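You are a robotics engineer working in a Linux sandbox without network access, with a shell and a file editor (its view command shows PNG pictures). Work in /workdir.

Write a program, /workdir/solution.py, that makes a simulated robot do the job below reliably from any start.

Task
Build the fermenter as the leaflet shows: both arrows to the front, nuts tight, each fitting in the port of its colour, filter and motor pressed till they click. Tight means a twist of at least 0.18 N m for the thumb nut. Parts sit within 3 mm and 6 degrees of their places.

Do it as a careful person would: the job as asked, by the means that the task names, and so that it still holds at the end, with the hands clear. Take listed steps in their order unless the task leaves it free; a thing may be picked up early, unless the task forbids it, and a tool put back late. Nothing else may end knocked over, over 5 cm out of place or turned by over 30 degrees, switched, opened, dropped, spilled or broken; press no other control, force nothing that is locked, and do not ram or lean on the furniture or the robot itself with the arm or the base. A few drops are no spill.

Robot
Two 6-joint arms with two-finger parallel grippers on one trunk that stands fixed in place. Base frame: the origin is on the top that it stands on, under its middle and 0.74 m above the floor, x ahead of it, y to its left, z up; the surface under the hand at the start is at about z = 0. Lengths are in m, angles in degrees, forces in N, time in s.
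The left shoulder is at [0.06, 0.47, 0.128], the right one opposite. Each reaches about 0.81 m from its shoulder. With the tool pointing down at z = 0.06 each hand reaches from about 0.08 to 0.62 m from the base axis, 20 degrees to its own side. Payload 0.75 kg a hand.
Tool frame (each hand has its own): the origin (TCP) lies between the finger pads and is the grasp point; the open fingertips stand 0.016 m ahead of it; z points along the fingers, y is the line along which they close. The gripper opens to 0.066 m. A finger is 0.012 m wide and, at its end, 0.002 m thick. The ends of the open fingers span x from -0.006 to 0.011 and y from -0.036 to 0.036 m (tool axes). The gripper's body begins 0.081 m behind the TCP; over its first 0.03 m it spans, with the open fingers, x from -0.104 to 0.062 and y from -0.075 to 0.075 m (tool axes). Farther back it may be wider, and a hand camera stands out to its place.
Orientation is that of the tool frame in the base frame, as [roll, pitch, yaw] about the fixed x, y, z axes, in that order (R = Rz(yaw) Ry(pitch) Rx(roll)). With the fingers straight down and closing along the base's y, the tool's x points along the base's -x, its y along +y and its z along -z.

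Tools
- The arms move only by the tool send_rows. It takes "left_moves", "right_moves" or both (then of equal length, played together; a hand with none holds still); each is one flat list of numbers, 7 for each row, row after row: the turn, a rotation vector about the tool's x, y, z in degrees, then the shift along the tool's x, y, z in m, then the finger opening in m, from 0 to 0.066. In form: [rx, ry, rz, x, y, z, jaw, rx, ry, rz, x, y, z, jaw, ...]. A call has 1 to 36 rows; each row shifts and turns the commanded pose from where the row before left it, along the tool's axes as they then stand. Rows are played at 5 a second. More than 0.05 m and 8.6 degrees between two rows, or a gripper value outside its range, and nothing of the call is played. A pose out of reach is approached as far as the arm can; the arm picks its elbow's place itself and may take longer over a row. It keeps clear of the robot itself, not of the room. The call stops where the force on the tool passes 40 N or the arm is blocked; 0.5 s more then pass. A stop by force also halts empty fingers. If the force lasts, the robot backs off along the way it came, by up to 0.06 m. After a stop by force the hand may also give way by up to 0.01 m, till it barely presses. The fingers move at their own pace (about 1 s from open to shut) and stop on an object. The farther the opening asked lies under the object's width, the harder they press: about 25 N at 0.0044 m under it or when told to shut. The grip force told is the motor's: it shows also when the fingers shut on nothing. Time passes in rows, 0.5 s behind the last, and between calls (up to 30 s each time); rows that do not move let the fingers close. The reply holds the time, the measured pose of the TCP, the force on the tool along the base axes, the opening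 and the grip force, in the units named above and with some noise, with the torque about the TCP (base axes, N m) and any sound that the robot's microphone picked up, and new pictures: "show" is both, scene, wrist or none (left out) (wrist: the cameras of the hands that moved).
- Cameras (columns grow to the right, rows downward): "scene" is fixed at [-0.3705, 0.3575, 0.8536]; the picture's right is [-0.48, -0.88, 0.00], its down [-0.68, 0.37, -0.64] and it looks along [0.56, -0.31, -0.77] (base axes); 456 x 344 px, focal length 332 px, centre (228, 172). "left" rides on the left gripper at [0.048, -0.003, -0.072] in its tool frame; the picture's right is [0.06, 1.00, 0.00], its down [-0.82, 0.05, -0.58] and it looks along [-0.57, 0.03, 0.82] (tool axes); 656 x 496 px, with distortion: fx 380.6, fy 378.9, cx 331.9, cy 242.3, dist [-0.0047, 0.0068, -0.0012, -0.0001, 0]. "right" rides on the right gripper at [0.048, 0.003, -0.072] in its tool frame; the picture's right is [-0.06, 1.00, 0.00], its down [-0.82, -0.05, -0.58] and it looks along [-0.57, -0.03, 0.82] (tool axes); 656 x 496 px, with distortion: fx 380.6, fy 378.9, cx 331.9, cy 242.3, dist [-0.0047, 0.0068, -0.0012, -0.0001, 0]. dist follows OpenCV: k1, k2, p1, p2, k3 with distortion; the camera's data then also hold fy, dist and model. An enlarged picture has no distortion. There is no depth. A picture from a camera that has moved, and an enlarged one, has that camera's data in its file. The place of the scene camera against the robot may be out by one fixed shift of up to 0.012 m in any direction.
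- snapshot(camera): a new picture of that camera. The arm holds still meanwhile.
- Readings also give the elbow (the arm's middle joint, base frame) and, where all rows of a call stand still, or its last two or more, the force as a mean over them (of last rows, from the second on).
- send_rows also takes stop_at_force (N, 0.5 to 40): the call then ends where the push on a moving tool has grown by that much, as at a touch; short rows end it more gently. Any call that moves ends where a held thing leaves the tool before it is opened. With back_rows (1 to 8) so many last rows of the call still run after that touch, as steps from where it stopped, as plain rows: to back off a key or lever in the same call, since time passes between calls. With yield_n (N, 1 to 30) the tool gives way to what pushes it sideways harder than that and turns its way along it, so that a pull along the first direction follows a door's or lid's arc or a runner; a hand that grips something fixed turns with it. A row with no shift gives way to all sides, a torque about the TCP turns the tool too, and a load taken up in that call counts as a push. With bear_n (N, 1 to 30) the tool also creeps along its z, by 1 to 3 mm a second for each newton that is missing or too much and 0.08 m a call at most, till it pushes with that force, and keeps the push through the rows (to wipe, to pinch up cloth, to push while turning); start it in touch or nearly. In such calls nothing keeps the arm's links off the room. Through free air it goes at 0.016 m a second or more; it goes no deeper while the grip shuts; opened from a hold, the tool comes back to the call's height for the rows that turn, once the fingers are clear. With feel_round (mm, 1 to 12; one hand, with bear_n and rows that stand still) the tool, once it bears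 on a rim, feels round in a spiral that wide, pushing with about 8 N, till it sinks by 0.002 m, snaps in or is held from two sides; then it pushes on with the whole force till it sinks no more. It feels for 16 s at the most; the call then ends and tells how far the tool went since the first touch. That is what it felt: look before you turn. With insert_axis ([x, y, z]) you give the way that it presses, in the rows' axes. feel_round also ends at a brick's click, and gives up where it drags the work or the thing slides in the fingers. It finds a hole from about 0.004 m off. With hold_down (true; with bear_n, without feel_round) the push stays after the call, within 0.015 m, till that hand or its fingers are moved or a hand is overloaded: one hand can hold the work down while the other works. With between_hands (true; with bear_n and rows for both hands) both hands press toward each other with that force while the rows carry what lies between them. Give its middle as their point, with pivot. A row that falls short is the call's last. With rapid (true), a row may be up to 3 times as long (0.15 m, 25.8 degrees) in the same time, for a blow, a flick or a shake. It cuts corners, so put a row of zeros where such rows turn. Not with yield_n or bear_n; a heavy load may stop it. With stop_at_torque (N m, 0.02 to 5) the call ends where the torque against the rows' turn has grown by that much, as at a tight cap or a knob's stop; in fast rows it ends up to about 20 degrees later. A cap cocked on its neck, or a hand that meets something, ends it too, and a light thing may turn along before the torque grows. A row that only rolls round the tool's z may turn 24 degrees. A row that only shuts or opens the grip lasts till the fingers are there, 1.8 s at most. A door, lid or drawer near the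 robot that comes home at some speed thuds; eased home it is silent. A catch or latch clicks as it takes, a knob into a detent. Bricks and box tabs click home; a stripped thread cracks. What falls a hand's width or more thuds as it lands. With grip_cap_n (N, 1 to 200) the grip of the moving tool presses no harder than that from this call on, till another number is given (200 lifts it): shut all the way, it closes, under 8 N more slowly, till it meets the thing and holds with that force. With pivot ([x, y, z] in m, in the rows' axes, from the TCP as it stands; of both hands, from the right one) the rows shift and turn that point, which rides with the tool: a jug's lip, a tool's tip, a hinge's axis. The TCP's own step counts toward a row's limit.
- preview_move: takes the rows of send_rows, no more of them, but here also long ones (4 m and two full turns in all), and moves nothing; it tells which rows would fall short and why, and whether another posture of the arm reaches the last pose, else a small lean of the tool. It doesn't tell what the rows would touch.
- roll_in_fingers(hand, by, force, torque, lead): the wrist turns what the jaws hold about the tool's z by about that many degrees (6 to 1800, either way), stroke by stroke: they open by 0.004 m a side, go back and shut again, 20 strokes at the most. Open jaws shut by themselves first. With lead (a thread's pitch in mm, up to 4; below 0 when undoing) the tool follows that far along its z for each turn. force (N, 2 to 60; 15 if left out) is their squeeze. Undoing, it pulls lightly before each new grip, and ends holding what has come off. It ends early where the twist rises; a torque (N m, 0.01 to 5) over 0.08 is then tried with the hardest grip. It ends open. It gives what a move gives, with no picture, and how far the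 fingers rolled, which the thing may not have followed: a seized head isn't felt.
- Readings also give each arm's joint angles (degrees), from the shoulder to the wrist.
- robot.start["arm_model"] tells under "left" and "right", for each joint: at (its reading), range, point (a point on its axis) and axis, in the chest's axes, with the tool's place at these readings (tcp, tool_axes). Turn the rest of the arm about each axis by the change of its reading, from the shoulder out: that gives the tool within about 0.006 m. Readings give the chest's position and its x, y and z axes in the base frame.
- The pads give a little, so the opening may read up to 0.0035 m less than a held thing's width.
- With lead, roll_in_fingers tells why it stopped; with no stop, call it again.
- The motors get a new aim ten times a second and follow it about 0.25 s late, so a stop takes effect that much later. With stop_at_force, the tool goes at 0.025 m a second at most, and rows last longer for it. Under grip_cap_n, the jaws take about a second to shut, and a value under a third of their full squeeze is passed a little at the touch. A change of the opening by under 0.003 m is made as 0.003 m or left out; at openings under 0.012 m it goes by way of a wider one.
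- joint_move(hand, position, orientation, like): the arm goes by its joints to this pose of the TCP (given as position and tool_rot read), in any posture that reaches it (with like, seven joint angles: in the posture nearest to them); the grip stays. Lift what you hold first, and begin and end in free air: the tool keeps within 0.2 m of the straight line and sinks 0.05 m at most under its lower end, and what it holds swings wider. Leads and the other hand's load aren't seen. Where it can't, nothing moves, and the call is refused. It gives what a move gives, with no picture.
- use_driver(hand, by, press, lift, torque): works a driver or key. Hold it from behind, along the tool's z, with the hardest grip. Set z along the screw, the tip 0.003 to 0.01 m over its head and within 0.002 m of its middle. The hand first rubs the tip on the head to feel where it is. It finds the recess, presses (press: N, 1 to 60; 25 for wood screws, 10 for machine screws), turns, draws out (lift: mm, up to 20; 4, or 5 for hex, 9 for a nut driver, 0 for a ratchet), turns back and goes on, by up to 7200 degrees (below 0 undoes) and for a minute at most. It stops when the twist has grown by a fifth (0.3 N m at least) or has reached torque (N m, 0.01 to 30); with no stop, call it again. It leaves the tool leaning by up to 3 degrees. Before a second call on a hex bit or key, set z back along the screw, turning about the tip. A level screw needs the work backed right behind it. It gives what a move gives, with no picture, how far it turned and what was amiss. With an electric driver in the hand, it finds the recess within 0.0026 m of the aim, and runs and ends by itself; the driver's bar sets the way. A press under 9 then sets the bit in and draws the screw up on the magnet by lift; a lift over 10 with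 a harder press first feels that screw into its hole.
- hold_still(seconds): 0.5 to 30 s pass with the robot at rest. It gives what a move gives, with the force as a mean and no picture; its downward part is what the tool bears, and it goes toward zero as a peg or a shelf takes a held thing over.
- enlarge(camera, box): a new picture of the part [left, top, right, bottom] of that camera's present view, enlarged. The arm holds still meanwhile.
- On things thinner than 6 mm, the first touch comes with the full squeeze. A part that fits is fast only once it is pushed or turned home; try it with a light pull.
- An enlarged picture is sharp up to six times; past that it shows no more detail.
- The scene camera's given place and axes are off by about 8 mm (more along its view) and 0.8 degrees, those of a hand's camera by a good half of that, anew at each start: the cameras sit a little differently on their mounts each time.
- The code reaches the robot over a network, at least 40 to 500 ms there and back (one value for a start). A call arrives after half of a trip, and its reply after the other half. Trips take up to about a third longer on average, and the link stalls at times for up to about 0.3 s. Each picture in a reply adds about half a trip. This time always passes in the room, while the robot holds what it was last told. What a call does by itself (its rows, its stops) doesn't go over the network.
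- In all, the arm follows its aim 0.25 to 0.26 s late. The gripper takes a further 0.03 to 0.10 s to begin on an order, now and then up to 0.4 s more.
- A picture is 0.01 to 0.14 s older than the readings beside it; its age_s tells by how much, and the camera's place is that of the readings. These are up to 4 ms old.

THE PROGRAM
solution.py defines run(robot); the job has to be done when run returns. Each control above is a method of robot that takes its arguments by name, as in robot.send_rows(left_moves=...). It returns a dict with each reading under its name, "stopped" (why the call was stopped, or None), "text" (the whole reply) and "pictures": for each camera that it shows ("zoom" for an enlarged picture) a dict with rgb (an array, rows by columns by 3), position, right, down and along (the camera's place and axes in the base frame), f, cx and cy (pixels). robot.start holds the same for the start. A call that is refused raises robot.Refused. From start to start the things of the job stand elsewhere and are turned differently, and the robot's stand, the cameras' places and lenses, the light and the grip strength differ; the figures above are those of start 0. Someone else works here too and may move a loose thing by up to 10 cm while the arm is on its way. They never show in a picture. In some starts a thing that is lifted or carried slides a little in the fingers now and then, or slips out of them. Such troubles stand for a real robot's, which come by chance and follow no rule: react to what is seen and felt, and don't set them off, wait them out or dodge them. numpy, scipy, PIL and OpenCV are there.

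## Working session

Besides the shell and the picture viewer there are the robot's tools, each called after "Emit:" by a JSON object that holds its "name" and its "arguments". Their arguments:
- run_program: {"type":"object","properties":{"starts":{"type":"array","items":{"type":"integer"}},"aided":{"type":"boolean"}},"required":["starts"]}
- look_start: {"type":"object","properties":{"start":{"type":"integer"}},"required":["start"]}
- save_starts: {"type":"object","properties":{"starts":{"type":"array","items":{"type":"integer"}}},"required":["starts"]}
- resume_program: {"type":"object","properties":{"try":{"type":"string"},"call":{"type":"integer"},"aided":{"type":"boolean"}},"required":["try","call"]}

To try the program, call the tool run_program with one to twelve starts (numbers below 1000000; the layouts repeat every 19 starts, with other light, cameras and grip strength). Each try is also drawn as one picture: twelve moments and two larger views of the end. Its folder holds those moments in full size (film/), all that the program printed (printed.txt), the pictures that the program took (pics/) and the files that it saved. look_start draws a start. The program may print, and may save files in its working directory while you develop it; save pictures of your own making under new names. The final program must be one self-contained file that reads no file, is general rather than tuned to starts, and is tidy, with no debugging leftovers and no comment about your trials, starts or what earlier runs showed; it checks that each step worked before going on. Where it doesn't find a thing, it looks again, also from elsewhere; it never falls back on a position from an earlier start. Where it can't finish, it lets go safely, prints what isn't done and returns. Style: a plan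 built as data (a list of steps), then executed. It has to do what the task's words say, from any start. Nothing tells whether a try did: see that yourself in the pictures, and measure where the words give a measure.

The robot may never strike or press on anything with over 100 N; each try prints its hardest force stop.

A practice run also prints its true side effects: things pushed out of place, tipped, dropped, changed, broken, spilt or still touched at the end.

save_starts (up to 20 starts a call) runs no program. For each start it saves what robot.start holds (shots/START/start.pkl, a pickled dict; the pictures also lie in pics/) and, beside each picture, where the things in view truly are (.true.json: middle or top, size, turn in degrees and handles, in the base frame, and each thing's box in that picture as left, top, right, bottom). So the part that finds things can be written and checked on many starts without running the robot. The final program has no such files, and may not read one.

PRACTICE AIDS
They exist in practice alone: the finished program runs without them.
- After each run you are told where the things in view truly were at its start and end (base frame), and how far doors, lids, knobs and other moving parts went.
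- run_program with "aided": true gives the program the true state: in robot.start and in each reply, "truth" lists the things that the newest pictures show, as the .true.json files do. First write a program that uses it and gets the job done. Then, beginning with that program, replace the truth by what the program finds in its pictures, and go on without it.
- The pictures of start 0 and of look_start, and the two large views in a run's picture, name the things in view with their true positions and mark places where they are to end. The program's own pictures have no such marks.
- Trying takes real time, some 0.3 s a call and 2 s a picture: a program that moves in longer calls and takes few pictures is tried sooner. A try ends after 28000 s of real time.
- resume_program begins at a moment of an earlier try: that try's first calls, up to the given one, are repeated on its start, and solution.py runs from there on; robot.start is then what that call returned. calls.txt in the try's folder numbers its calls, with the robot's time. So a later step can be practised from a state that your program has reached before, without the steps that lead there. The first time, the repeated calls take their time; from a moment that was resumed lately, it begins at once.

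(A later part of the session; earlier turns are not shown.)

```bash
cd /workdir && cat src/50_arm.py src/60_bench.py
```

```text
# ------------------------------------------------------------------- an arm


class Trouble(Exception):
    """A step did not go as it should."""


class Blocked(Trouble):
    """Something is in the way of a hand."""


def eased(count):
    """Shares of a way, for so many rows, that start and end gently."""
    return (1 - np.cos(np.pi * np.arange(1, count + 1) / count)) / 2


def between(A, B, shares):
    """Poses on the straight way from A to B."""
    turn = rotvec(inv(A) @ B)
    return np.array([pose(A[:3, :3] @ rot(s * turn), A[:3, 3] + s * (B - A)[:3, 3]) for s in shares])


def steps_between(poses):
    """The turns (degrees) and shifts that lead from each pose to the next."""
    steps = inv(poses[:-1]) @ poses[1:]
    return np.c_[np.degrees(Rotation.from_matrix(steps[:, :3, :3]).as_rotvec()), steps[:, :3, 3]]


class Arm:
    """Brings one tool to true poses in spite of its joints' sag and friction."""

    SAG = np.array([0, -0.7, -0.5, 0, 0, 0])  # how far a joint's command lies from where it comes to
    STIFFNESS = np.radians([43, 265, 227, 78, 37, 10])  # N m a degree

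    def __init__(self, robot, side):
        self.robot, self.side, self.jaw, self.heard = robot, side, OPEN, ""
        self.balks = []  # postures in which the robot would not go on
        self.part, self.held = None, None  # the part in the fingers, and its pose in the tool frame
        self.shoulder = np.add(robot.start["chest position"], robot.start["arm_model"][side]["point"][1])
        self.read(robot.start)
        self.first_view = View(robot.start["pictures"][side])
        self.model = ArmModel(self.shoulder, inv(forward(self.shoulder, self.q)) @ self.first_view.told)
        self.sag, self.aim = self.SAG, self.q + self.SAG

    def read(self, reply):
        R = Rotation.from_euler("xyz", reply[self.side + "_tool_rot"], degrees=True).as_matrix()
        self.q = backward(self.shoulder, pose(R, reply[self.side + "_position"]))
        self.width = reply[self.side + "_width"]
        self.torque = np.array(reply[self.side + "_torque"])
        self.heard += str(reply.get("heard") or "")
        return reply

    def tool(self):
        return self.model.tool(self.q)

    def friction(self):
        """How far beyond its sag each joint's command must lie before it moves."""
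        reach = norm((apply(self.tool(), -0.12 * Z) - self.shoulder)[:2])
        return np.array([0.25 * reach, 1.75 * max(reach - 0.09, 0.05), 0.3, 0.05, 0.06, 0])

    def miss(self, T, point):
        """The way from a point of the tool frame to where the pose T has it."""
        return apply(T, point) - apply(self.tool(), point)

    def send(self, rows, **options):
        rows = np.c_[rows, np.full(len(rows), self.jaw)]
        reply = self.read(self.robot.send_rows(**{self.side + "_moves": rows.ravel().tolist()}, **options))
        if reply["stopped"]:
            self.aim = self.q
        if self.part and self.width < 0.6 * self.part.radius:
            part, self.part = self.part, None
            part.lost, part.T = True, shift(*self.tool()[:2, 3], -1)
            raise Trouble(f"the {part.name} slipped from the fingers")
        if "out of reach" in reply["text"]:
            self.aim = self.q + self.sag
            self.balks.append(self.q)
            raise Trouble(f"the {self.side} arm cannot reach where it should")
        return reply

    def grip(self, jaw, **options):
        self.jaw = min(jaw, OPEN)
        return self.send(np.zeros((1, 6)), **options)

    def roll(self, angle, **options):
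        """Turns the tool about its own axis."""
        count = int(np.ceil(abs(angle) / 23 + 1e-6))
        self.aim = self.aim + (0, 0, 0, 0, 0, angle)
        return self.send(np.outer([1] * count + [0], (0, 0, angle / count, 0, 0, 0)), **options)

    def play(self, aims):
        """Commands the joints to one aim after the other."""
        rows, self.aim = steps_between(forward(self.shoulder, np.vstack([self.aim, aims]))), aims[-1]
        for part in np.array_split(rows, int(np.ceil(len(rows) / 36))):
            reply = self.send(part)
            if reply["stopped"]:
                break
        return reply

    def follow(self, postures, free=True):
        """Leads the joints through postures; in free air it also learns their present sag."""
        before, lead, aims, anchor, friction = self.q, self.aim - self.q, [], self.q, self.friction()
        for posture in postures:
            moving = np.abs(posture - anchor) > 0.05
            lead = np.where(moving, self.sag + friction * np.sign(posture - anchor), lead)
            anchor = np.where(moving, posture, anchor)
            aims.append(anchor + lead)
        stopped = self.play(aims)["stopped"]
        if stopped:
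            self.balks.append(self.q)
            passed = np.argmin(norm(postures - self.q, axis=1))
            self.play(np.linspace(self.q, (postures[passed - 3] if passed > 2 else before) + self.sag, 8))
            raise Trouble(f"the {self.side} arm was {stopped}")
        if free:
            lag, way, friction = self.aim - self.q, np.sign(lead - self.sag), self.friction()
            dragged = ((self.q - before) * way > 0.06) & (np.abs(self.q - before) < 8)
            self.sag = np.where(dragged, lag - way * friction, np.clip(self.sag, lag - friction, lag + friction))

    def line(self, T, pace=0.012, free=True):
        """Goes straight to a pose, at a mean of pace metres a row."""
        step = twist(inv(self.tool()) @ T)
        count = int(np.ceil(max(norm(step[3:]) / pace, np.degrees(norm(step[:3])) / 4, 1)))
        self.follow(self.model.joints(between(self.tool(), T, [*eased(count), 1])), free)

    def move(self, way, pace=0.004, free=True):
        self.line(shift(*way) @ self.tool(), pace, free)

    def settle(self, T, point, within=0.0006):
        """Corrects until a point of the tool frame is where the pose T has it, unless something is in the way."""
        if np.degrees(norm(rotvec(inv(T) @ self.tool()))) > 0.8:
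            self.line(T)
        sags = []
        for _ in range(9):
            miss = self.miss(T, point)
            miss[2] *= abs(miss[2]) > 0.002
            if norm(miss) < within:
                return
            if sags and np.abs(self.sag - sags[0]).max() > 1.4:
                self.sag = sags[0]
                self.relax()
                break
            self.move(miss)
            sags.append(self.sag)
        if norm(miss) > 0.004:
            raise Blocked(f"the {self.side} arm does not get where it should")

    def relax(self):
        self.play([self.q + self.sag] * 2)

    def press(self, force, point):
        """Bears down with so many newtons at a point of the tool frame that rests on something."""
        wrench = np.r_[np.cross(apply(self.tool(), point), -force * Z), -force * Z]
        torques = joint_twists(self.shoulder, self.q).T @ wrench
        aim = self.q + self.sag + torques / self.STIFFNESS + 0.7 * self.friction() * np.tanh(torques)
        return self.play(self.aim + np.outer([*eased(4), 1], aim - self.aim))


# ------------------------------------------------- the bench: seeing and moving


def off_shoulder(shoulder, poses):
    """How much farther each tool pose keeps from its shoulder's axis than it must."""
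    return np.min([norm((poses @ (*point, 1))[:, :2] - shoulder[:2], axis=1) - distance
                   for *point, distance in OFF_SHOULDER], axis=0)


def raised(shoulder, q):
    """Postures that hold the hand higher than the posture q does; the low ones don't close in on the shoulder."""
    T, outward = forward(shoulder, q), rz(q[0])[:, 0]
    poses = np.array([shift(*(up * Z + out * outward)) @ T
                      for up in (0.03, 0.07, 0.13, 0.22) for out in (0, -0.05, -0.13, 0.05)])
    gaps = off_shoulder(shoulder, poses)
    poses = poses[(gaps > min(gaps[0] - 0.001, 0.03)) | (poses[:, 2, 3] > 0.18) & (gaps > -0.015)]
    lifted = [q - (0, angle, 0, 0, 0, 0) for angle in (5, 12, 20, 35, 50)]
    return [p for p in [*backward(shoulder, poses), *lifted] if np.all((p > JOINT_LOW) & (p < JOINT_HIGH))]


def open_path(lengths, clear):
    """The shortest path from node 0 to node 1 whose every leg is clear, if one is found."""
    for _ in range(300):
        total, onward = shortest_path(lengths, indices=1, return_predecessors=True)
        if np.isinf(total[0]):
            break
        path = [0]
        while path[-1] != 1:
            path.append(onward[path[-1]])
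        blocked = next((leg for leg in zip(path, path[1:]) if not clear(*leg)), None)
        if not blocked:
            return path
        lengths[blocked] = lengths[blocked[::-1]] = np.inf
    return None


class Bench:
    """Both arms, and what they know of the things on the table."""

    def __init__(self, robot):
        self.robot, self.things, self.last_seen = robot, inventory(), {}
        self.stock = [self.things[name] for name in SLOTS]  # the fittings that are still in the holder
        self.built = [self.things["stand"]]
        self.arms = [Arm(robot, side) for side in ("left", "right")]
        self.calibration = Calibration([arm.model for arm in self.arms])
        self.fixtures = fixtures([arm.shoulder for arm in self.arms])

    def partner(self, arm):
        return self.arms[1 - self.arms.index(arm)]

    def by_nearness(self, point):
        return sorted(self.arms, key=lambda arm: norm(arm.shoulder - point))

    def restock(self, parts):
        self.stock, self.things["holder"].shape = parts, holder_shape([part.name for part in parts])

    def slot(self, part):
        return self.things["holder"].T @ shift(*SLOTS[part.name], HOLDER_TOP)

    def room(self, points, ignore):
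        """How far points are from everything but the things to ignore."""
        return np.min([thing.bulk.distance(apply(inv(thing.T), points))
                       for thing in [*self.things.values(), *self.fixtures]
                       if thing.T is not None and not thing.lost and thing not in ignore], 0)

    # Seeing

    def look(self, arm, around=None, span=0.09):
        """A hand's picture; given a point, enlarged to what lies within span of it."""
        if around is None:
            view = View(self.robot.snapshot(camera=arm.side)["pictures"][arm.side])
        else:
            point, lens = apply(inv(arm.model.camera(arm.q)[0]), around), arm.first_view
            half = np.clip(span * lens.K[0, 0] / point[2] / lens.size[1], 0.1, 0.5) * lens.size
            middle = np.clip(lens.project(point), half, lens.size - half)
            box = np.r_[middle - half, middle + half].astype(int).tolist()
            view = View(self.robot.enlarge(camera=arm.side, box=box)["pictures"]["zoom"])
        view.arm, view.width = arm, arm.width
        view.q = backward(arm.shoulder, view.told @ inv(arm.model.nominal_mount))
        return self.placed(view)

    def placed(self, view):
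        """Brings a view's place and blind spots in line with what is now known of its arm."""
        view.place = view.arm.model.camera(view.q)[0]
        view.blind = finger_mask(view, view.arm.model.mount(), view.width)
        return view

    def screen(self, view, wanted):
        """Tells a view of all that may hide a wanted thing."""
        other, seen = self.partner(view.arm), [wanted] + self.stock * (wanted.name == "holder")
        solids = [(thing.bulk, thing.T) for thing in self.things.values() if thing not in seen and thing.T is not None]
        solids += [(arm.part.bulk, arm.tool() @ arm.held) for arm in self.arms if arm.part and arm.part not in seen]
        solids.append((hand_solid(other.width), other.tool()))
        view.screens = [(solid, inv(T) @ view.place) for solid, T in solids]

    def learn_fingers(self, arm, views):
        """Finds where a hand's camera sits against its fingers."""
        guess, doubt, fits = inv(arm.model.nominal_mount), spread(1, 0.008), []
        for view in views:
            view.blind[:], view.screens, shape = False, [], finger_shape(view.width)
            for depth in (-0.012, 0, 0.012):
                rough = match(view, shape, [shift(z=depth) @ guess], doubt, 60, 2)
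                fits.append(refine(view, shape, guess, doubt, rough.T, (16, 12, 8, 8, 6, 4, 3, 2, 1.4, 1, 1)))
        best = max(fits, key=Fit.merit)
        if not best.good(0.6):
            raise Trouble(f"the {arm.side} fingers are not to be made out")
        self.calibration.add_fingers(arm.model, best)

    def fit(self, view, thing, guesses, aside, yaw=1.0, up=0.0007, lean=0.3, reach=None):
        """Fits a thing that is at one of the guessed poses, give or take so many metres and degrees."""
        self.screen(view, thing)
        middle = shift(*np.mean(guesses, 0)[:3] @ (0, 0, thing.top / 2, 1))
        doubt = self.calibration.doubt(view.arm.model, view.q)
        doubt += carry(middle, spread(np.array([lean, lean, yaw]), np.array([aside, aside, up])))
        far = 2.5 * np.sqrt(np.linalg.eigvalsh(carry(inv(middle), doubt)[3:, 3:])[-1])
        reach = reach or np.clip(far * view.K[0, 0] / norm((middle - view.place)[:3, 3]), 6, 60)
        return match(view, thing.shape, inv(view.place) @ np.array(guesses), carry(inv(view.place), doubt), reach)

    def note(self, view, thing, fit, landmark=False):
        """Takes a fit as a thing's place; a landmark also corrects the arms, and so all that they have seen."""
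        thing.lost, self.last_seen[thing] = False, (view.arm.model, view.q, fit.T)
        if landmark:
            thing.mark = self.calibration.add_sighting(view.arm.model, view.q, thing.mark, fit)
        for other in self.last_seen if landmark else [thing]:
            model, q, T = self.last_seen[other]
            self.set_down(other, model.camera(q)[0] @ T)

    def set_down(self, thing, T):
        """Gives a thing a new place, and takes along what is joined to it."""
        before, thing.T = thing.T, thing.levelled(T)
        for part in set(self.built) - {thing} if thing in self.built else ():
            part.T = thing.T @ inv(before) @ part.T
        for part in self.stock if thing.name == "holder" else ():
            part.lost, part.T = False, self.slot(part)

    def gone(self, thing):
        """Marks a thing as one to be searched for; gives the trouble to raise."""
        thing.lost = True
        thing.not_at += [thing.T] * (thing.name in COLOURS)
        return Trouble(f"the {thing.name} is not where it was")

    def check(self, view, thing, aside):
        """Measures a thing anew that should be within so many metres of its place."""
        fit = self.fit(view, thing, [thing.T], aside, 400 * aside)
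        if not fit.good(0.7):
            guesses = [pose(rz(yaw) @ thing.T[:3, :3], thing.T[:3, 3]) for yaw in range(-9, 10, 3)]
            wider = self.fit(view, thing, guesses, 0.01, 3)
            fit = wider if wider.good(0.6) and wider.merit() > 1.5 * fit.merit() else fit
        if fit.refuted():
            raise self.gone(thing)
        if fit.good(0.75) or fit.good(0.5, len(thing.shape.edges) / 6):
            self.note(view, thing, fit)

    # Moving

    def carried(self, width, part, held):
        """The balls of a hand, with those of a part that has the pose held in it."""
        if part is None:
            return hand_balls(width)
        balls = part.bulk.balls()
        return np.vstack([hand_balls(width), np.c_[apply(held, balls[:, :3]), balls[:, 3]]])

    def clearance(self, arm, postures, carried, ignore=(), partner_at=()):
        """The least gap to anything, and to the other arm in some postures, for each posture."""
        centres, radii = arm_balls(arm.shoulder, postures + np.degrees(arm.model.errors[:6]), carried)
        centres = apply(arm.model.base(), centres)
        gaps = centres[..., 2].copy()
        for thing in [*self.things.values(), *self.fixtures]:
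            if thing.T is not None and thing not in ignore:
                first = 10 if thing.name == "foot" else 0
                distance = thing.bulk.distance(apply(inv(thing.T), centres[:, first:]))
                gaps[:, first:] = np.minimum(gaps[:, first:], distance)
        for q in partner_at:
            others, sizes = arm_balls(self.partner(arm).shoulder, q[None], ROUGH_HAND)
            gaps = np.minimum(gaps, (norm(centres[:, :, None] - others[0], axis=-1) - sizes - 0.02).min(-1))
        return (gaps - radii).min(1)

    def strain(self, arm, poses, carried, ignore=(), partner_at=(), least=0.001):
        """How ill each tool pose suits an arm: infinite where it can't be taken."""
        q = arm.model.joints(poses)
        slack = np.minimum(q - JOINT_LOW, JOINT_HIGH - q).min(1)
        able = (slack > 0) & (off_shoulder(arm.shoulder, poses) > 0)
        cost = np.full(len(q), np.inf)
        if able.any():
            q, gap = q[able], self.clearance(arm, q[able], carried, ignore, partner_at)
            cost[able] = np.where(gap < least, np.inf, 0.006 / np.clip(gap, 0.001, 0.02))
            cost[able] += 6 / np.clip(slack[able] + 3, 3, 20) + (q[:, 3] / 50) ** 2 + (q[:, 5] / 150) ** 2
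            cost[able] += sum(20 * (norm(q - balk, axis=1) < 25) for balk in arm.balks)
        return cost

    def route(self, arm, goal):
        """Corner postures of a clear way to the posture goal."""
        carried, other = self.carried(max(arm.width, arm.jaw), arm.part, arm.held), [self.partner(arm).q]
        nodes = np.array([arm.q, goal, *raised(arm.shoulder, arm.q), *raised(arm.shoulder, goal)])
        lengths = norm((nodes[:, None] - nodes) * (1, 1.2, 0.8, 0.5, 0.5, 0.3), axis=-1)
        end_gaps = self.clearance(arm, nodes[:2], carried, (), other) - 0.0015
        end_points = forward(arm.shoulder, nodes[:2])[:, :3, 3]

        @cache
        def clear(a, b, margin, ramp):
            way = np.linspace(nodes[a], nodes[b], 2 + int(lengths[a, b] / 1.5))
            gone = norm(forward(arm.shoulder, way)[:, None, :3, 3] - end_points, axis=-1)
            needed = np.minimum(margin, (end_gaps + ramp * gone).min(1))
            return np.all(self.clearance(arm, way, carried, (), other) >= needed)

        for rule in ((0.025, 0.3), (0.015, 0.1), (0.005, 0.0)):
            path = open_path(lengths + 15, lambda a, b: clear(a, b, *rule))
            if path:
                return nodes[path[1:]]
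        raise Trouble(f"the {arm.side} arm has no clear way")

    def travel(self, arm, T):
        """Brings the tool to a pose by a way that keeps clear of everything."""
        start, postures = arm.q, []
        for corner in self.route(arm, arm.model.joints(T)):
            steps = steps_between(forward(arm.shoulder, np.linspace(start, corner, 11)))
            count = 10 * max(norm(steps[:, :3], axis=1).max() / 4.8, norm(steps[:, 3:], axis=1).max() / 0.025)
            postures += list(start + np.outer(eased(int(np.ceil(count))), corner - start))
            start = corner
        arm.aim, arm.sag = arm.aim - arm.sag + arm.SAG, arm.SAG
        arm.follow(postures + [start])

    def lookout(self, arm, inward, reach=0.19):
        """A pose high over the table, turned so many degrees toward the other arm."""
        turn = rz(-inward * np.sign(arm.shoulder[1]))
        return pose(turn @ ry(190), arm.shoulder + turn @ (reach, 0, 0.19))

    def park(self, arm):
        home = self.lookout(arm, 0) @ pose(ry(-10))
        if norm(arm.tool()[:3, 3] - home[:3, 3]) > 0.06:
            self.travel(arm, home)

    def viewpoint(self, arm, point, distance, avoid=()):
        """A tool pose from which the camera sees a point, from another side than the poses in avoid."""
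        aim = arm.model.mount() @ pose(rx(8)) @ shift(z=distance)
        poses = np.array([pose(rz(spin) @ ry(180 - tilt), point) @ shift(*-aim[:3, 3])
                          for spin in range(0, 360, 15) for tilt in (-20, -10, 0, 10, 20, 30)])
        cost = self.strain(arm, poses, hand_balls(OPEN), least=0.02) + 4 * (1 + poses[:, 2, 2])
        for other in avoid:
            cost += 0.1 / (0.01 + norm(poses[:, :3, 0] - other[:3, 0], axis=1) ** 2 / 4)
        if np.isinf(cost.min()):
            raise Trouble(f"the {arm.side} hand has no place to look from")
        return poses[np.argmin(cost)]

    def watchpoint(self, arm, point, along, partner_at):
        """A tool pose from which the camera sees a point from the side, best along a given line."""
        aims = [apply(arm.model.mount() @ pose(rx(-10)), distance * Z) for distance in (0.25, 0.31, 0.38)]
        poses = np.array([pose(rz(spin) @ ry(180 - tilt), point) @ shift(*-aim)
                          for spin in range(0, 360, 10) for tilt in (5, 15, 25) for aim in aims])
        sight = unit((poses @ arm.model.mount())[:, :3, 3] - point)
        cost = self.strain(arm, poses, hand_balls(OPEN), (), partner_at, 0.03) + 4 * (1 - (sight @ along) ** 2)
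        cost += 2 * norm(poses[:, :3, 3] - point, axis=1) + norm(poses - arm.tool(), axis=(1, 2)) / 2
        return poses[np.argmin(cost)] if np.isfinite(cost.min()) else None
```

```bash
cd /workdir && cat src/63_seed.py src/65_find.py src/80_plan.py
```

```text
# ------------------------------------------------------------ finding things

CELL = 0.002
TABLE = np.stack(np.meshgrid(np.arange(-0.14, 0.6, CELL), np.arange(-0.7, 0.7, CELL), 0), -1)[:, :, 0]


def plan_view(view, z):
    """A picture's colours on a grid over the table at height z, and which cells it shows."""
    points = apply(inv(view.place), TABLE + z * Z)
    pixels = view.project(points)
    shown = view.shows(pixels) & (points[..., 2] > 0.02) & (points[..., 2] < 0.75)
    return cv2.remap(view.lab, pixels.astype(np.float32), None, cv2.INTER_LINEAR), shown


def peaks(score, z, least, count):
    cells = np.argwhere((score >= cv2.dilate(score, np.ones((13, 13)))) & (score > least))
    return [TABLE[i, j] + z * Z for i, j in sorted(cells, key=lambda cell: -score[tuple(cell)])[:count]]


def rings(view, z, radii):
    """The likeliest middles of level circles of these radii at height z."""
    lab, shown = plan_view(view, z)
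    light = cv2.GaussianBlur(lab[..., 0], (0, 0), 0.7)
    slope = (cv2.Sobel(light, -1, 1, 0) + 1j * cv2.Sobel(light, -1, 0, 1)) / 8
    edges = slope ** 2 / (np.abs(slope) ** 2 + 1.5 ** 2) * cv2.erode(shown.astype(np.uint8), np.ones((5, 5)))
    line = CELL * np.arange(-35, 36)
    out = line + 1j * line[:, None]
    band = sum(np.exp(-0.5 * ((np.abs(out) - radius) / 0.0025) ** 2) for radius in radii)
    ring = band * np.exp(2j * np.angle(out)) / band.sum()
    return peaks(cv2.filter2D(edges.real, -1, ring.real) + cv2.filter2D(edges.imag, -1, ring.imag), z, 0.15, 3)


def corners(view, z):
    """Poses at the ends of long level edges: x runs along the edge, y points to its brighter side."""
    lines = cv2.createLineSegmentDetector().detect((2.55 * view.lab[..., 0]).astype(np.uint8))[0]
    for ends in np.reshape([] if lines is None else lines, (-1, 2, 2)):
        a, b = view.ground(ends, z)
        if norm(ends[0] - ends[1]) > 50 and view.shows(ends.mean(0)) and 0.06 < norm(b - a) < 0.5:
            yield pose(rz(heading(b - a)), a), pose(rz(heading(b - a)), b)


def spun(rest, tag, point, yaws):
    """A resting pose at each yaw, with its point tag always over the given point."""
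    return np.array([pose(rz(yaw), point * (1, 1, 0)) @ shift(*-apply(rest, tag)[:2]) @ rest for yaw in yaws])


def by_colour(view, rest, tags):
    """Groups of poses that bring most of a resting thing's tags (colour: point) onto patches of their colours."""
    z = np.mean(apply(rest, list(tags.values()))[:, 2])
    yaws = range(0, 360, 6) if apply(rest, [*tags.values(), Z])[:, :2].any() else [0]
    lab, shown = plan_view(view, z)
    tint, patches = lab - np.median(view.lab[~view.blind][::50], axis=0), []
    for colour in tags:
        key = np.float32(KEYS[colour])
        along = tint @ key
        purity = np.maximum(along - norm((tint - along[..., None] * key)[..., 1:], axis=-1), 0) * shown
        patches.append(cv2.GaussianBlur(purity, (0, 0), 4) - cv2.blur(purity, (41, 41)))
    for tag, patch in zip(tags.values(), patches):
        for point in filter(view.sees, peaks(patch, z, 2, 8)):
            poses = spun(rest, tag, point, yaws)
            cells = [((poses @ (*other, 1))[:, 1::-1] - TABLE[0, 0, 1::-1]).T / CELL for other in tags.values()]
            agreeing = sum(map_coordinates(other, at, order=0) > 2 for other, at in zip(patches, cells))
            if agreeing.max() > len(tags) / 2:
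                yield poses[agreeing == agreeing.max()]


class Finder(Bench):
    """Finds the things on the table, and calibrates the arms on them."""

    SWEEPS = [(0.19, (15, 45, 75, 100)), (0.31, (85, 60, 35, 10)), (0.15, (-25, 20, 65, 110))]  # reach and turns

    def sweep(self, arm, reach, turns):
        self.park(self.partner(arm))
        arm.jaw = OPEN
        for inward in turns:
            self.travel(arm, self.lookout(arm, inward, reach))
            yield self.look(arm)

    def guesses(self, view, thing):
        """Groups of poses that a thing may have, going by one feature of a picture each."""
        name = thing.name
        if name == "leaflet":
            return [[end @ shift(x, 0.1, -0.007)
                     for ends in corners(view, 0.007) for end, x in zip(ends, (0.21, -0.21))]]
        if name == "stand":
            return [spun(pose(), RIM * Z, point, range(0, 180, 6)) for point in rings(view, RIM, (0.06, 0.049))]
        if name == "shaft":
            return [[shift(*point[:2])] for point in rings(view, 0.004, (0.047, 0.040))]
        if name == "holder":
            tags = {COLOURS[part.name]: (*SLOTS[part.name], HOLDER_TOP + 0.02) for part in self.stock}
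            return by_colour(view, pose(), tags) if tags else []
        if name == "plate":
            tags = {colour: (*at, PLATE_TOP) for colour, at in PORTS.items() if colour != "dark"}
            return by_colour(view, shift(z=RIM * (thing in self.built)), tags)
        levels = [0] if thing.T is None else [0, STAND_BASE, HOLDER_TOP, RIM + PLATE_TOP]
        tag, no_shelves = 0.85 * thing.hold * Z, [thing, self.things["leaflet"], *self.fixtures]
        groups = [poses for level in levels for rest in thing.attitudes
                  for poses in by_colour(view, shift(z=level) @ rest, {COLOURS[name]: tag})
                  if not level or self.room(np.r_[apply(poses[0], tag)[:2], level - 0.002], no_shelves) < 0.005]
        if name in NUTS:
            return [quarter for poses in groups for quarter in np.array_split(poses, 4)]
        return groups + [[self.slot(thing)]] if name in SLOTS else groups

    def credible(self, view, thing, fit):
        """Whether a fit is neither inside another thing nor likely to be a mere likeness."""
        T, plate = view.place @ fit.T, self.things["plate"]
        if self.room(apply(T, 0.005 * Z), self.built if thing in self.built else [thing]) < 0.002:
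            return False
        if thing.name in NUTS and plate.T is not None:  # the yellow port has a nut's size, bore and hue
            port = apply(inv(view.place) @ plate.T, (*PORTS["yellow"], PLATE_TOP))
            if norm(np.cross(unit(apply(fit.T, thing.hold * Z)), port)) < 0.012:
                return False
        tiny = thing.name in COLOURS and norm(fit.T[:3, 3]) > 0.58
        return fit.good(0.8) or not tiny and all(norm((T - other)[:3, 3]) > 0.015 for other in thing.not_at)

    def spot(self, view, thing):
        """Searches a whole picture for a thing."""
        self.screen(self.placed(view), thing)
        fits = [self.fit(view, thing, poses, 0.006, 6, reach=18 if norm((poses[0] - view.place)[:3, 3]) < 0.19 else 6)
                for poses in self.guesses(view, thing) if len(poses)]
        fits = [fit for fit in fits if self.credible(view, thing, fit)]
        best = max(fits, key=Fit.merit, default=Fit(pose()))
        if thing.name == "stand" and best.good():
            both_ways = [view.place @ best.T @ pose(rz(yaw)) for yaw in (0, 180)]
            best = max((self.fit(view, thing, [T], 0.001, reach=1) for T in both_ways), key=Fit.merit)
        return best

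    def locate(self, views, thing, landmark=False):
        """Notes a thing from the view that shows it best; tells whether any does."""
        hits = 110 if landmark or thing.name == "leaflet" else 45
        fits = {view: self.spot(view, thing) for view in views}
        sure = [view for view, fit in fits.items() if fit.good(0.6, hits) or thing.name in SLOTS and fit.good(0.8, 25)]
        if sure:
            best = max(sure, key=lambda view: fits[view].merit() / norm(fits[view].T[:3, 3]))
            self.note(best, thing, fits[best], landmark)
        return bool(sure)

    def inspect(self, arm, thing, landmark=False):
        """Sees from close by how a thing lies; a landmark is seen from two sides, which tells the arm's errors."""
        self.park(self.partner(arm))
        wanted, distance = (2, 0.2 + 0.5 * thing.top) if landmark else (1, 0.16)
        arm.jaw, used, sightings = OPEN, [], 0
        while sightings < wanted and len(used) < wanted + 2:
            used.append(self.viewpoint(arm, apply(thing.T, 0.7 * thing.top * Z), distance, used))
            self.travel(arm, used[-1])
            sightings += self.locate([self.look(arm)], thing, landmark)
        if not sightings:
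            raise self.gone(thing)

    def survey(self):
        """Finds every thing, and what is wrong with the arms' readings."""
        landmarks = [self.things[name] for name in ("plate", "holder", "stand")]
        others = [thing for thing in self.things.values() if thing not in landmarks + self.stock]
        for reach, turns in self.SWEEPS:
            views = []
            for arm in self.arms:
                views += self.sweep(arm, reach, turns)
                self.learn_fingers(arm, views[-3::2])
                for thing in landmarks:
                    self.locate(views[-len(turns):], thing, landmark=True)
            for thing in others:
                if thing.T is None:
                    self.locate(views, thing)
            missing = [thing.name for thing in landmarks + others if thing.T is None]
            if not missing:
                break
        if set(missing) - {"leaflet"}:
            raise Trouble("not found: " + ", ".join(missing))
        (left, right), (plate, holder, stand) = self.arms, landmarks
        for arm, thing in ((right, stand), (right, holder), (left, plate), (left, stand)):
            self.inspect(arm, thing, landmark=True)

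    def search_views(self, thing):
        """Pictures of where a thing last was, then of the whole table."""
        near = thing.T[:3, 3] * (1, 1, 0)
        arms = self.by_nearness(near)
        turn = -np.sign(arms[0].shoulder[1]) * heading(near - arms[0].shoulder)
        yield from self.sweep(arms[0], np.clip(norm((near - arms[0].shoulder)[:2]) - 0.06, 0.15, 0.36), [turn])
        for reach, turns in self.SWEEPS:
            for arm in arms:
                yield from self.sweep(arm, reach, turns)

    def find(self, thing):
        if not any(self.locate([view], thing) for view in self.search_views(thing)):
            thing.not_at = []
            raise Trouble(f"the {thing.name} is nowhere to be seen")


# ------------------------------------------------------------------ the plan

SEATS = {
    "shaft": Seat("stand", shift(z=VESSEL_FLOOR), (RIM - VESSEL_FLOOR,), watched=True),
    "plate": Seat("stand", shift(z=RIM), (VESSEL_FLOOR + SHAFT_TOP - RIM, STUD_TOP - RIM), keyed=True, watched=True),
    **{nut: Seat("plate", shift(x, 0, PLATE_TOP), (STUD_TOP - RIM - PLATE_TOP,), proud=0.006, search=0.0025)
       for nut, x in zip(NUTS, (-STUD_OUT, STUD_OUT))},
    **{name: Seat("plate", shift(*PORTS[COLOURS[name]], PLATE_TOP), (length,), watched=True)
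       for name, (length, _) in RODS.items()},
    "filter": Seat("plate", shift(*PORTS["green"], PLATE_TOP + CAP_TOP), (0.010,), proud=0.002, watched=True),
    "motor": Seat("plate", shift(z=BOSS_TOP - 0.010), (0.048, 0.010), proud=0.002, watched=True),
}

PLAN = [
    ("survey", None),
    ("place", "shaft"),
    ("place", "plate"),
    ("place", "first nut"),
    ("tighten", "first nut"),
    ("place", "second nut"),
    ("tighten", "second nut"),
    ("place", "red"),
    ("place", "blue"),
    ("place", "yellow"),
    ("place", "green"),
    ("place", "condenser"),
    ("place", "filter"),
    ("click", "filter"),
    ("place", "motor"),
    ("click", "motor"),
    ("stand_back", None),
]


def perform(builder, skill, name):
    """Tries one step of the plan until it has worked, a few times at most."""
    work = (builder.things[name], SEATS[name]) if name else ()
    for attempt in range(9):
        try:
            if attempt:
                builder.recover()
                if work and attempt % 3 == 0:
                    builder.reconsider(*work)
            getattr(builder, skill)(*work)
            return True
        except (Trouble, builder.robot.Refused) as trouble:
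            print(f"{skill} {name or ''}: {trouble}")
    return False


def run(robot):
    builder = Builder(robot)
    for index, step in enumerate(PLAN):
        if not perform(builder, *step):
            if not perform(builder, "stand_back", None):
                perform(builder, "let_go", None)
            print("Not done:", ", ".join(f"{skill} {name}" for skill, name in PLAN[index:] if name))
            return
    print("The fermenter is built.")
```

```bash
cd /workdir && cat src/70_job.py
```

```text
# ---------------------------------------------------------------- the skills

FINGERTIP = np.array([0.004, 0, 0.016])
SLIDE = spread(np.array([0.5, 3, 0.5]), np.array([0.003, 0.0007, 0.003]))  # of a part between the pads
REGRIP = 8  # what one more move of a part costs, in the measure of an arm's strain
TIGHT = 0.24  # N m as read at the wrist: 0.18, with room for the friction and the noise in that reading
WELL_TIGHT = 0.36  # what is aimed at, if the fingers hold that long


class Seat(NamedTuple):
    """Where a part belongs on its host, or where it can rest on the bare table."""

    host: str
    T: np.ndarray  # the part's pose in the host's frame
    mouths: tuple = ()  # the heights over that pose at which the part enters something
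    proud: float = 0.0  # how far it stands out until it is screwed or pressed home
    search: float = 0.0015  # how far around its place the mouth is felt for
    keyed: bool = False  # whether its turn about its axis matters
    watched: bool = False  # whether the other hand looks on from the side

    def over(self):
        """The height from which a part is let down into the seat."""
        return max(self.mouths, default=0.01) + 0.02


class Builder(Finder):
    """The steps of the build."""

    def seat_pose(self, seat, height=0.0):
        return shift(z=height) @ (self.things[seat.host].T if seat.host else pose()) @ seat.T

    # Choosing a way

    def grip_costs(self, arm, part, T, rise, play):
        """The strain of each grip on a part at T, with so much play between the open fingers."""
        grips, hand = part.grips().reshape(-1, 4, 4), hand_balls(2 * part.radius + play)
        own = hand[:, :3] @ np.swapaxes(grips[:, :3, :3], 1, 2) + grips[:, None, :3, 3]
        cost = np.where((part.bulk.distance(own) - hand[:, 3]).min(1) > 0.001, 20 * (T @ grips)[:, 2, 1] ** 2, np.inf)
        for poses, share in ((T @ grips, 1), (T @ grips @ part.short(), 0.5), (shift(z=rise) @ T @ grips, 0.5)):
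            able = np.isfinite(cost)
            if able.any():
                cost[able] += share * self.strain(arm, poses[able], hand, [part])
        return cost.reshape(len(TILTS), len(SPINS))

    def rests(self, part):
        """Seats in which a part can be left for a while: its slot in the holder, and free places on the table."""
        seats, keyed = [], part.name == "plate"
        if part.name in SLOTS and not part.lost:
            seats.append(Seat("holder", shift(*SLOTS[part.name], HOLDER_TOP), (max(-part.tip, 0.009),), watched=True))
        attitudes = [pose(rz(yaw)) @ rest for rest in part.attitudes if not 0.2 < abs(rest[2, 2]) < 1
                     for yaw in range(0, 360, 45 if keyed or rest[2, 2] < 1 else 360)]
        spots = np.mgrid[0.04:0.33:0.02, -0.5:0.51:0.02, 0:1].reshape(3, -1).T
        room = np.minimum(self.room(spots + 0.01 * Z, [part]), 0.13)
        for arm in self.arms:
            spot = spots[np.argmax(room - 0.3 * np.abs(norm(spots - arm.shoulder, axis=1) - 0.35))]
            seats += [Seat("", shift(*spot) @ attitude, keyed=keyed) for attitude in attitudes]
        return seats

    def best_way(self, part, seat):
        """The arm, grip and stop of a part's first move; it is laid down and taken anew where one grip won't do."""
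        slant = (TILTS / 15) ** 2 + 2 * REGRIP * (np.abs(TILTS) > 30) * (not seat.watched)
        for stops in ([seat], [*self.rests(part), seat]):
            take = [self.grip_costs(arm, part, part.T, 0.04 - part.tip * part.T[2, 2], 0.016) for arm in self.arms]
            costs = np.array([take] + [[self.grip_costs(arm, part, self.seat_pose(stop, stop.proud), stop.over(),
                                                        0.008 if stop is seat else 0.016) for arm in self.arms]
                                       for stop in stops])
            costs[-1] = 1.5 * costs[-1] + slant[:, None]
            shared = costs if seat.keyed else costs.min(-1, keepdims=True)
            moves = (shared[:, None] + shared).min((2, 3, 4)) + REGRIP
            total = moves[0, 1:] + shortest_path(moves, indices=len(stops))[1:]
            if total.min() < 3 * REGRIP:
                break
        if np.isinf(total.min()):
            raise Trouble(f"no grip suits the {part.name}")
        side, tilt, spin = np.unravel_index(np.argmin(costs[0] + shared[1 + np.argmin(total)]), costs[0].shape)
        return self.arms[side], part.grips()[tilt, spin], stops[np.argmin(total)]

    # Taking

    def sight(self, arm, part):
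        """Measures a loose part from close by."""
        view = self.look(arm)
        self.check(view, self.things["holder"] if part in self.stock else part, 0.005)
        if part in self.stock:
            fit = self.fit(view, part, [part.T], 0.001)
            if fit.good():
                self.note(view, part, fit)

    def pick(self, arm, part, take):
        self.park(self.partner(arm))
        arm.jaw = OPEN
        short = part.short()
        looks = np.array([shift(z=up) @ part.T @ take @ shift(0.015, 0, -back)
                          for back, up in ((0.075, 0), (0.055, 0), (0.04, 0.03), (0, 0.07))])
        fine = np.isfinite(self.strain(arm, looks, hand_balls(OPEN), least=0.005))
        self.travel(arm, looks[fine][0] if fine.any() else part.T @ take @ short)
        self.sight(arm, part)
        arm.line(part.T @ take @ short)
        self.sight(arm, part)
        arm.jaw = 2 * part.radius + 0.016
        arm.settle(part.T @ take @ short, PAD, 0.0015)
        arm.line(part.T @ take, 0.006)
        arm.settle(part.T @ take, PAD)
        arm.grip(0, grip_cap_n=200)
        if abs(arm.width + 0.001 - 2 * part.radius) > 0.004:
            part.lost = True
            raise Trouble(f"the fingers missed the {part.name}")
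        rise = 0.04 - part.tip * part.T[2, 2]
        arm.part, arm.held, part.T = part, inv(arm.tool()) @ part.T, None
        self.restock([other for other in self.stock if other is not part])
        arm.move(rise * Z, 0.008)

    # Putting

    def post_watcher(self, arm, part, seat, poses):
        """Sends the other hand to where it sees a part in its seat, clear of the given poses of this one."""
        other, postures = self.partner(arm), [arm.q, *arm.model.joints(np.array(poses))]
        T = self.watchpoint(other, self.seat_pose(seat, max(part.hold, 0.04))[:3, 3], poses[0][:3, 1], postures)
        if T is not None:
            other.jaw = OPEN
            self.travel(other, T)

    def side_view(self, arm, seat, height):
        """The other hand's picture of a seat and of so much above it, placed by the host in it."""
        host, middle = self.things[seat.host], self.seat_pose(seat, (height - seat.T[2, 3]) / 2)[:3, 3]
        view = self.look(self.partner(arm), middle, 0.085)
        fit = self.fit(view, host, [host.T], 0.0015, 0.3, 0.0015, 0.1)
        if fit.good(0.4, 60):
            view.place = host.T @ inv(fit.T)
        elif fit.refuted():
            self.check(view, host, 0.002)
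        return view

    def fit_in_hand(self, view, arm):
        """Finds how the part sits between the pads, where it may have slid, swung or turned."""
        part, pads, held = arm.part, inv(view.place) @ arm.tool() @ shift(*PAD), shift(*-PAD) @ arm.held
        reach = min(0.008 * view.K[0, 0] / norm(pads[:3, 3]), 40)
        doubt = carry(pads, SLIDE) + carry(pads @ held, spread(3 * Z, 0))
        yaws = range(-18, 19, 6) if part.name == "plate" else [0]
        swung = [pads @ pose(ry(angle)) @ held @ pose(rz(yaw)) for angle in range(-21, 22, 3) for yaw in yaws]
        slid = [swung @ shift(z=-way) for way in np.arange(0, part.top - part.hold + 0.004, 0.008)]
        self.screen(view, part)
        fit = match(view, part.shape, [pads @ held], doubt, reach)
        other = max((match(view, part.shape, guesses, doubt, 0.7 * reach) for guesses in slid), key=Fit.merit)
        fit = other if other.merit() > 1.3 * fit.merit() else fit
        if fit.good() or fit.good(0.75, 10):
            arm.held = shift(*PAD) @ inv(pads) @ fit.T
        return fit

    def measure(self, arm, seat, from_side):
        """Finds the host under the hand, and the part in it."""
        views, held = [self.look(arm)], arm.held
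        if seat.host:
            self.check(views[0], self.things[seat.host], 0.001)
        if seat.watched:
            views.insert(0 if from_side else 1, self.side_view(arm, seat, seat.over() + arm.part.hold))
        fits = [self.fit_in_hand(view, arm) for view in views if arm.held is held]
        if seat.host and arm.held is held and fits[0].refuted():
            arm.part.lost = True
            raise Trouble(f"the {arm.part.name} has turned in the fingers")

    def lower(self, arm, goal, mouths, proud):
        """Lowers the part through each mouth till it rests; tells whether it got there."""
        T, tip = goal @ inv(arm.held), apply(arm.held, arm.part.tip * Z)

        def height():
            return -arm.miss(T, tip)[2]

        def sinks_under(limit, aim):
            for _ in range(2):
                if height() > limit:
                    arm.move(arm.miss(T, tip) + aim * Z, 0.003, free=False)
            return height() <= limit

        for mouth in mouths:
            arm.line(shift(z=min(mouth + 0.012, height())) @ T, 0.006)
            arm.settle(shift(z=mouth + 0.005) @ T, tip, 0.0005)
            if not sinks_under(max(mouth - 0.005, (mouth + proud) / 2), mouth - 0.008):
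                return False
            if norm(arm.miss(T, tip)[:2]) > 0.0035:
                return False
        if height() > proud + 0.012:
            arm.line(shift(z=proud + 0.002) @ T, 0.008, free=False)
        sinks_under(proud + 0.0015, proud - 0.002)
        for force in (5, 8, 10, 12, 14):
            arm.press(force, tip)
            if height() < proud + 0.0025:
                return True
        return False

    def insert(self, arm, seat):
        poses = [self.seat_pose(seat, height) @ inv(arm.held) for height in (seat.over(), 0)]
        self.park(self.partner(arm))
        self.travel(arm, poses[0])
        if seat.watched:
            self.post_watcher(arm, arm.part, seat, poses)
        for k in range(10):
            self.measure(arm, seat, from_side=k % 2 or not seat.keyed)
            spiral = shift(*rz(137 * k) @ X * seat.search * np.sqrt(k / 9))
            with suppress(Blocked):
                if self.lower(arm, spiral @ self.seat_pose(seat), seat.mouths, seat.proud) or not seat.host:
                    return
            arm.line(self.seat_pose(seat, seat.over()) @ inv(arm.held), 0.008)
        raise Trouble(f"the {arm.part.name} does not go into its seat")

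    def release(self, arm):
        part = arm.part
        arm.relax()
        arm.part, part.T = None, part.levelled(arm.tool() @ arm.held)
        arm.grip(2 * part.radius + 0.009)
        arm.move((part.top - part.hold + 0.035) * Z, 0.008)
        arm.grip(OPEN)

    def put(self, arm, seats):
        """Leaves the part in that one of some seats, and turned that way, which suits the arm best."""
        part, choices, hand = arm.part, [], hand_balls(2 * arm.part.radius + 0.008)
        for seat in seats:
            helds = np.array([arm.held @ pose(rz(spin)) for spin in ([0] if seat.keyed else SPINS)])
            cost = sum(self.strain(arm, self.seat_pose(seat, height) @ inv(helds), hand, [part], least=-0.002)
                       for height in (seat.proud, seat.over()))
            cost += 20 * (self.seat_pose(seat) @ inv(helds))[:, 2, 1] ** 2
            choices.append((cost.min(), seat, helds[np.argmin(cost)]))
        cost, seat, arm.held = min(choices, key=lambda choice: choice[0])
        if np.isinf(cost):
            raise Trouble(f"the {arm.side} arm cannot put the {part.name} down")
        arm.heard = ""
        self.insert(arm, seat)
        self.release(arm)
        if seat.host:
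            self.confirm(arm, part, seat, seat.proud)

    def seat_views(self, arm, part, seat):
        """Pictures of a seat: from the side, from where the hand is, then from elsewhere."""
        if seat.watched:
            yield self.side_view(arm, seat, part.top)
        used = []
        while len(used) < 3:
            if used:
                self.park(self.partner(arm))
                self.travel(arm, self.viewpoint(arm, self.seat_pose(seat, part.hold)[:3, 3], 0.2, used))
            used.append(arm.tool())
            view = self.look(arm)
            self.check(view, self.things[seat.host], 0.001)
            yield view

    def confirm(self, arm, part, seat, height):
        """Sees that a part stands in its seat, and no more than so high over it."""
        for view in self.seat_views(arm, part, seat):
            part.T = self.seat_pose(seat, height)
            fit = self.fit(view, part, [part.T], 0.001, 1, 0.003, 1)
            if fit.good(0.55) or fit.good(0.75, 14):
                break
        else:
            part.lost, self.built = True, [other for other in self.built if other is not part]
            raise Trouble(f"the {part.name} is not in its seat")
        if fit.good(0.7) and (view.place @ fit.T - part.T)[2, 3] > 0.003:
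            part.T = part.levelled(view.place @ fit.T)
            raise Trouble(f"the {part.name} stands too high")

    def place(self, part, seat):
        """Brings a part into its seat, unless it is there."""
        if part in self.built:
            return
        for _ in range(5):
            if part.name in NUTS:
                self.inspect(self.by_nearness(part.T[:3, 3])[0], part)
            arm, take, stop = self.best_way(part, seat)
            self.pick(arm, part, take)
            self.put(arm, [stop])
            if stop is seat:
                part.clicked = "snap" in arm.heard
                self.built.append(part)
                return
        raise Trouble(f"the {part.name} gets no nearer to its seat")

    # Making fast

    def upright_poses(self, arm, point, on_tool):
        """Poses with the fingers straight down and on_tool at a point, for each roll of the wrist."""
        T = pose(rz(heading(point - arm.shoulder)) @ ry(180), point)
        return np.array([T @ pose(rz(roll)) @ shift(*-on_tool) for roll in range(-150, 151, 10)])

    def best_stroke(self, nut, point):
        """The arm, first pose and angle of the longest clear turn of the wrist about a nut."""
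        strokes = []
        for arm in self.arms:
            poses = self.upright_poses(arm, point, PAD)
            cost = np.r_[self.strain(arm, poses, hand_balls(0.038), [nut], least=0.003), np.inf]
            for first in np.flatnonzero(np.isfinite(cost)):
                count = np.argmin(np.isfinite(cost[first:]))
                strokes.append((count - 4 * cost[first:first + count].mean(), arm, poses[first], 10 * (count - 1)))
        if not strokes:
            raise Trouble(f"no hand gets at the {nut.name}")
        return max(strokes, key=lambda stroke: stroke[0])[1:]

    def wring(self, arm):
        """Turns on in small steps till the nut is well tight or the fingers slip; gives the greatest twist."""
        start, twists, greatest = arm.tool()[:3, 3], [0, 0], 0
        while len(twists) < 20 and np.mean(twists[-2:]) < WELL_TIGHT:
            arm.roll(3)
            twists.append(-arm.torque @ forward(arm.shoulder, arm.q)[:3, 2])
            greatest = max(greatest, np.mean(twists[-2:]))
            if norm(arm.tool()[:3, 3] - start) > 0.0025 or greatest > max(TIGHT, twists[-1] + 0.09):
                break
        return greatest

    def tighten(self, nut, seat):
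        """Runs a nut down with a light grip, then tightens it with a hard one."""
        self.place(nut, seat)
        arm, T, angle = self.best_stroke(nut, self.seat_pose(seat, nut.hold - 0.001)[:3, 3])
        self.park(self.partner(arm))
        arm.jaw, overview = OPEN, shift(z=0.035) @ T @ pose(rz(angle / 2))
        self.travel(arm, overview)
        self.check(self.look(arm), self.things[seat.host], 0.001)
        T = shift(*(self.seat_pose(seat)[:3, 3] - apply(T, PAD))[:2]) @ T
        arm.roll(-angle / 2)
        arm.jaw, snug, tight, twists = 0.038, False, False, [0]
        for _ in range(10 + int(2500 / angle)):
            grip = T @ shift(-0.0015, 0, 0.001) if snug else T
            arm.line(grip, 0.006)
            arm.settle(grip, PAD, 0.001)
            arm.grip(0, grip_cap_n=200 if snug else 15)
            if arm.width < 1.7 * nut.radius:
                break
            if snug:
                twists.append(self.wring(arm))
                snug = twists[-1] > 0.1 or max(twists) > 0.18
                tight = twists[-1] > WELL_TIGHT or sum(twist > TIGHT for twist in twists) > 2
            else:
                snug = arm.roll(angle, stop_at_torque=0.09)["stopped"] or norm(arm.miss(T, PAD)) > 0.006
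            arm.relax()
            arm.grip(0.038, grip_cap_n=200)
            if tight:
                break
            arm.settle(shift(*arm.miss(T, PAD)) @ arm.tool(), PAD, 0.0025)
            arm.roll(arm.model.joints(T)[5] - arm.q[5])
        arm.move(0.04 * Z, 0.008)
        arm.grip(OPEN)
        self.travel(arm, overview)
        self.confirm(arm, nut, seat, 0 if tight else seat.proud)
        if not tight:
            raise Trouble(f"the {nut.name} does not get tight")

    def click(self, part, seat):
        """Presses on a part's top with the fingertips, harder and harder, till it clicks."""
        self.place(part, seat)
        if part.clicked:
            return
        face, width = (FILTER_TOP, 0.014) if part.name == "filter" else (MOTOR_TOP, 0.021)
        point, choices = self.seat_pose(seat, seat.proud + face)[:3, 3], []
        for arm in self.arms:
            poses = self.upright_poses(arm, point, FINGERTIP)
            cost = sum(self.strain(arm, shift(z=z) @ poses, hand_balls(width), [part]) for z in (-0.003, 0.03))
            choices.append((cost.min(), arm, poses[np.argmin(cost)]))
        _, arm, T = min(choices, key=lambda choice: choice[0])
        self.park(self.partner(arm))
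        arm.jaw, arm.heard = width, ""
        self.travel(arm, shift(z=0.03) @ T)
        self.post_watcher(arm, part, seat, [T])
        arm.settle(shift(z=0.016) @ T, FINGERTIP)
        arm.line(T, 0.005, free=False)
        for force in range(6, 39, 4):
            if arm.press(force, FINGERTIP)["stopped"] or "snap" in arm.heard:
                break
        arm.press(0, FINGERTIP)
        arm.move(0.045 * Z, 0.008)
        arm.grip(OPEN)
        part.clicked = "snap" in arm.heard
        self.confirm(arm, part, seat, 0 if part.clicked else seat.proud)
        if not part.clicked:
            raise Trouble(f"the {part.name} did not click")

    def free_hands(self):
        """Lays down what the hands hold, and lifts them clear."""
        for arm in self.arms:
            if arm.part:
                self.put(arm, self.rests(arm.part))
            elif arm.tool()[2, 3] < 0.25:
                arm.grip(arm.width + 0.012, grip_cap_n=200)
                with suppress(Trouble):
                    arm.move(0.05 * Z, 0.008)

    def recover(self):
        """Empties the hands and searches for all that is lost."""
        self.free_hands()
        for thing in self.things.values():
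            if thing.lost and thing.T is not None:
                self.find(thing)

    def reconsider(self, part, seat):
        """Doubts where a part and its host were thought to be, and looks for both anew."""
        arm, host = self.by_nearness(part.T[:3, 3])[0], self.things[seat.host]
        self.park(self.partner(arm))
        arm.jaw = OPEN
        self.travel(arm, self.viewpoint(arm, apply(host.T, host.top * Z), 0.24))
        self.check(self.look(arm), host, 0.003)
        if part not in self.built + self.stock:
            self.gone(part)
            self.find(part)

    def stand_back(self):
        self.free_hands()
        for arm in self.arms:
            self.park(arm)

    def let_go(self):
        """Lets down whatever a hand still holds till it touches, leaves it there and stands back."""
        for arm in self.arms:
            before = np.inf
            while arm.part and arm.tool()[2, 3] < before - 0.003:
                before = arm.tool()[2, 3]
                arm.move(-0.008 * Z, free=False)
            if arm.part:
                self.release(arm)
        self.stand_back()
```

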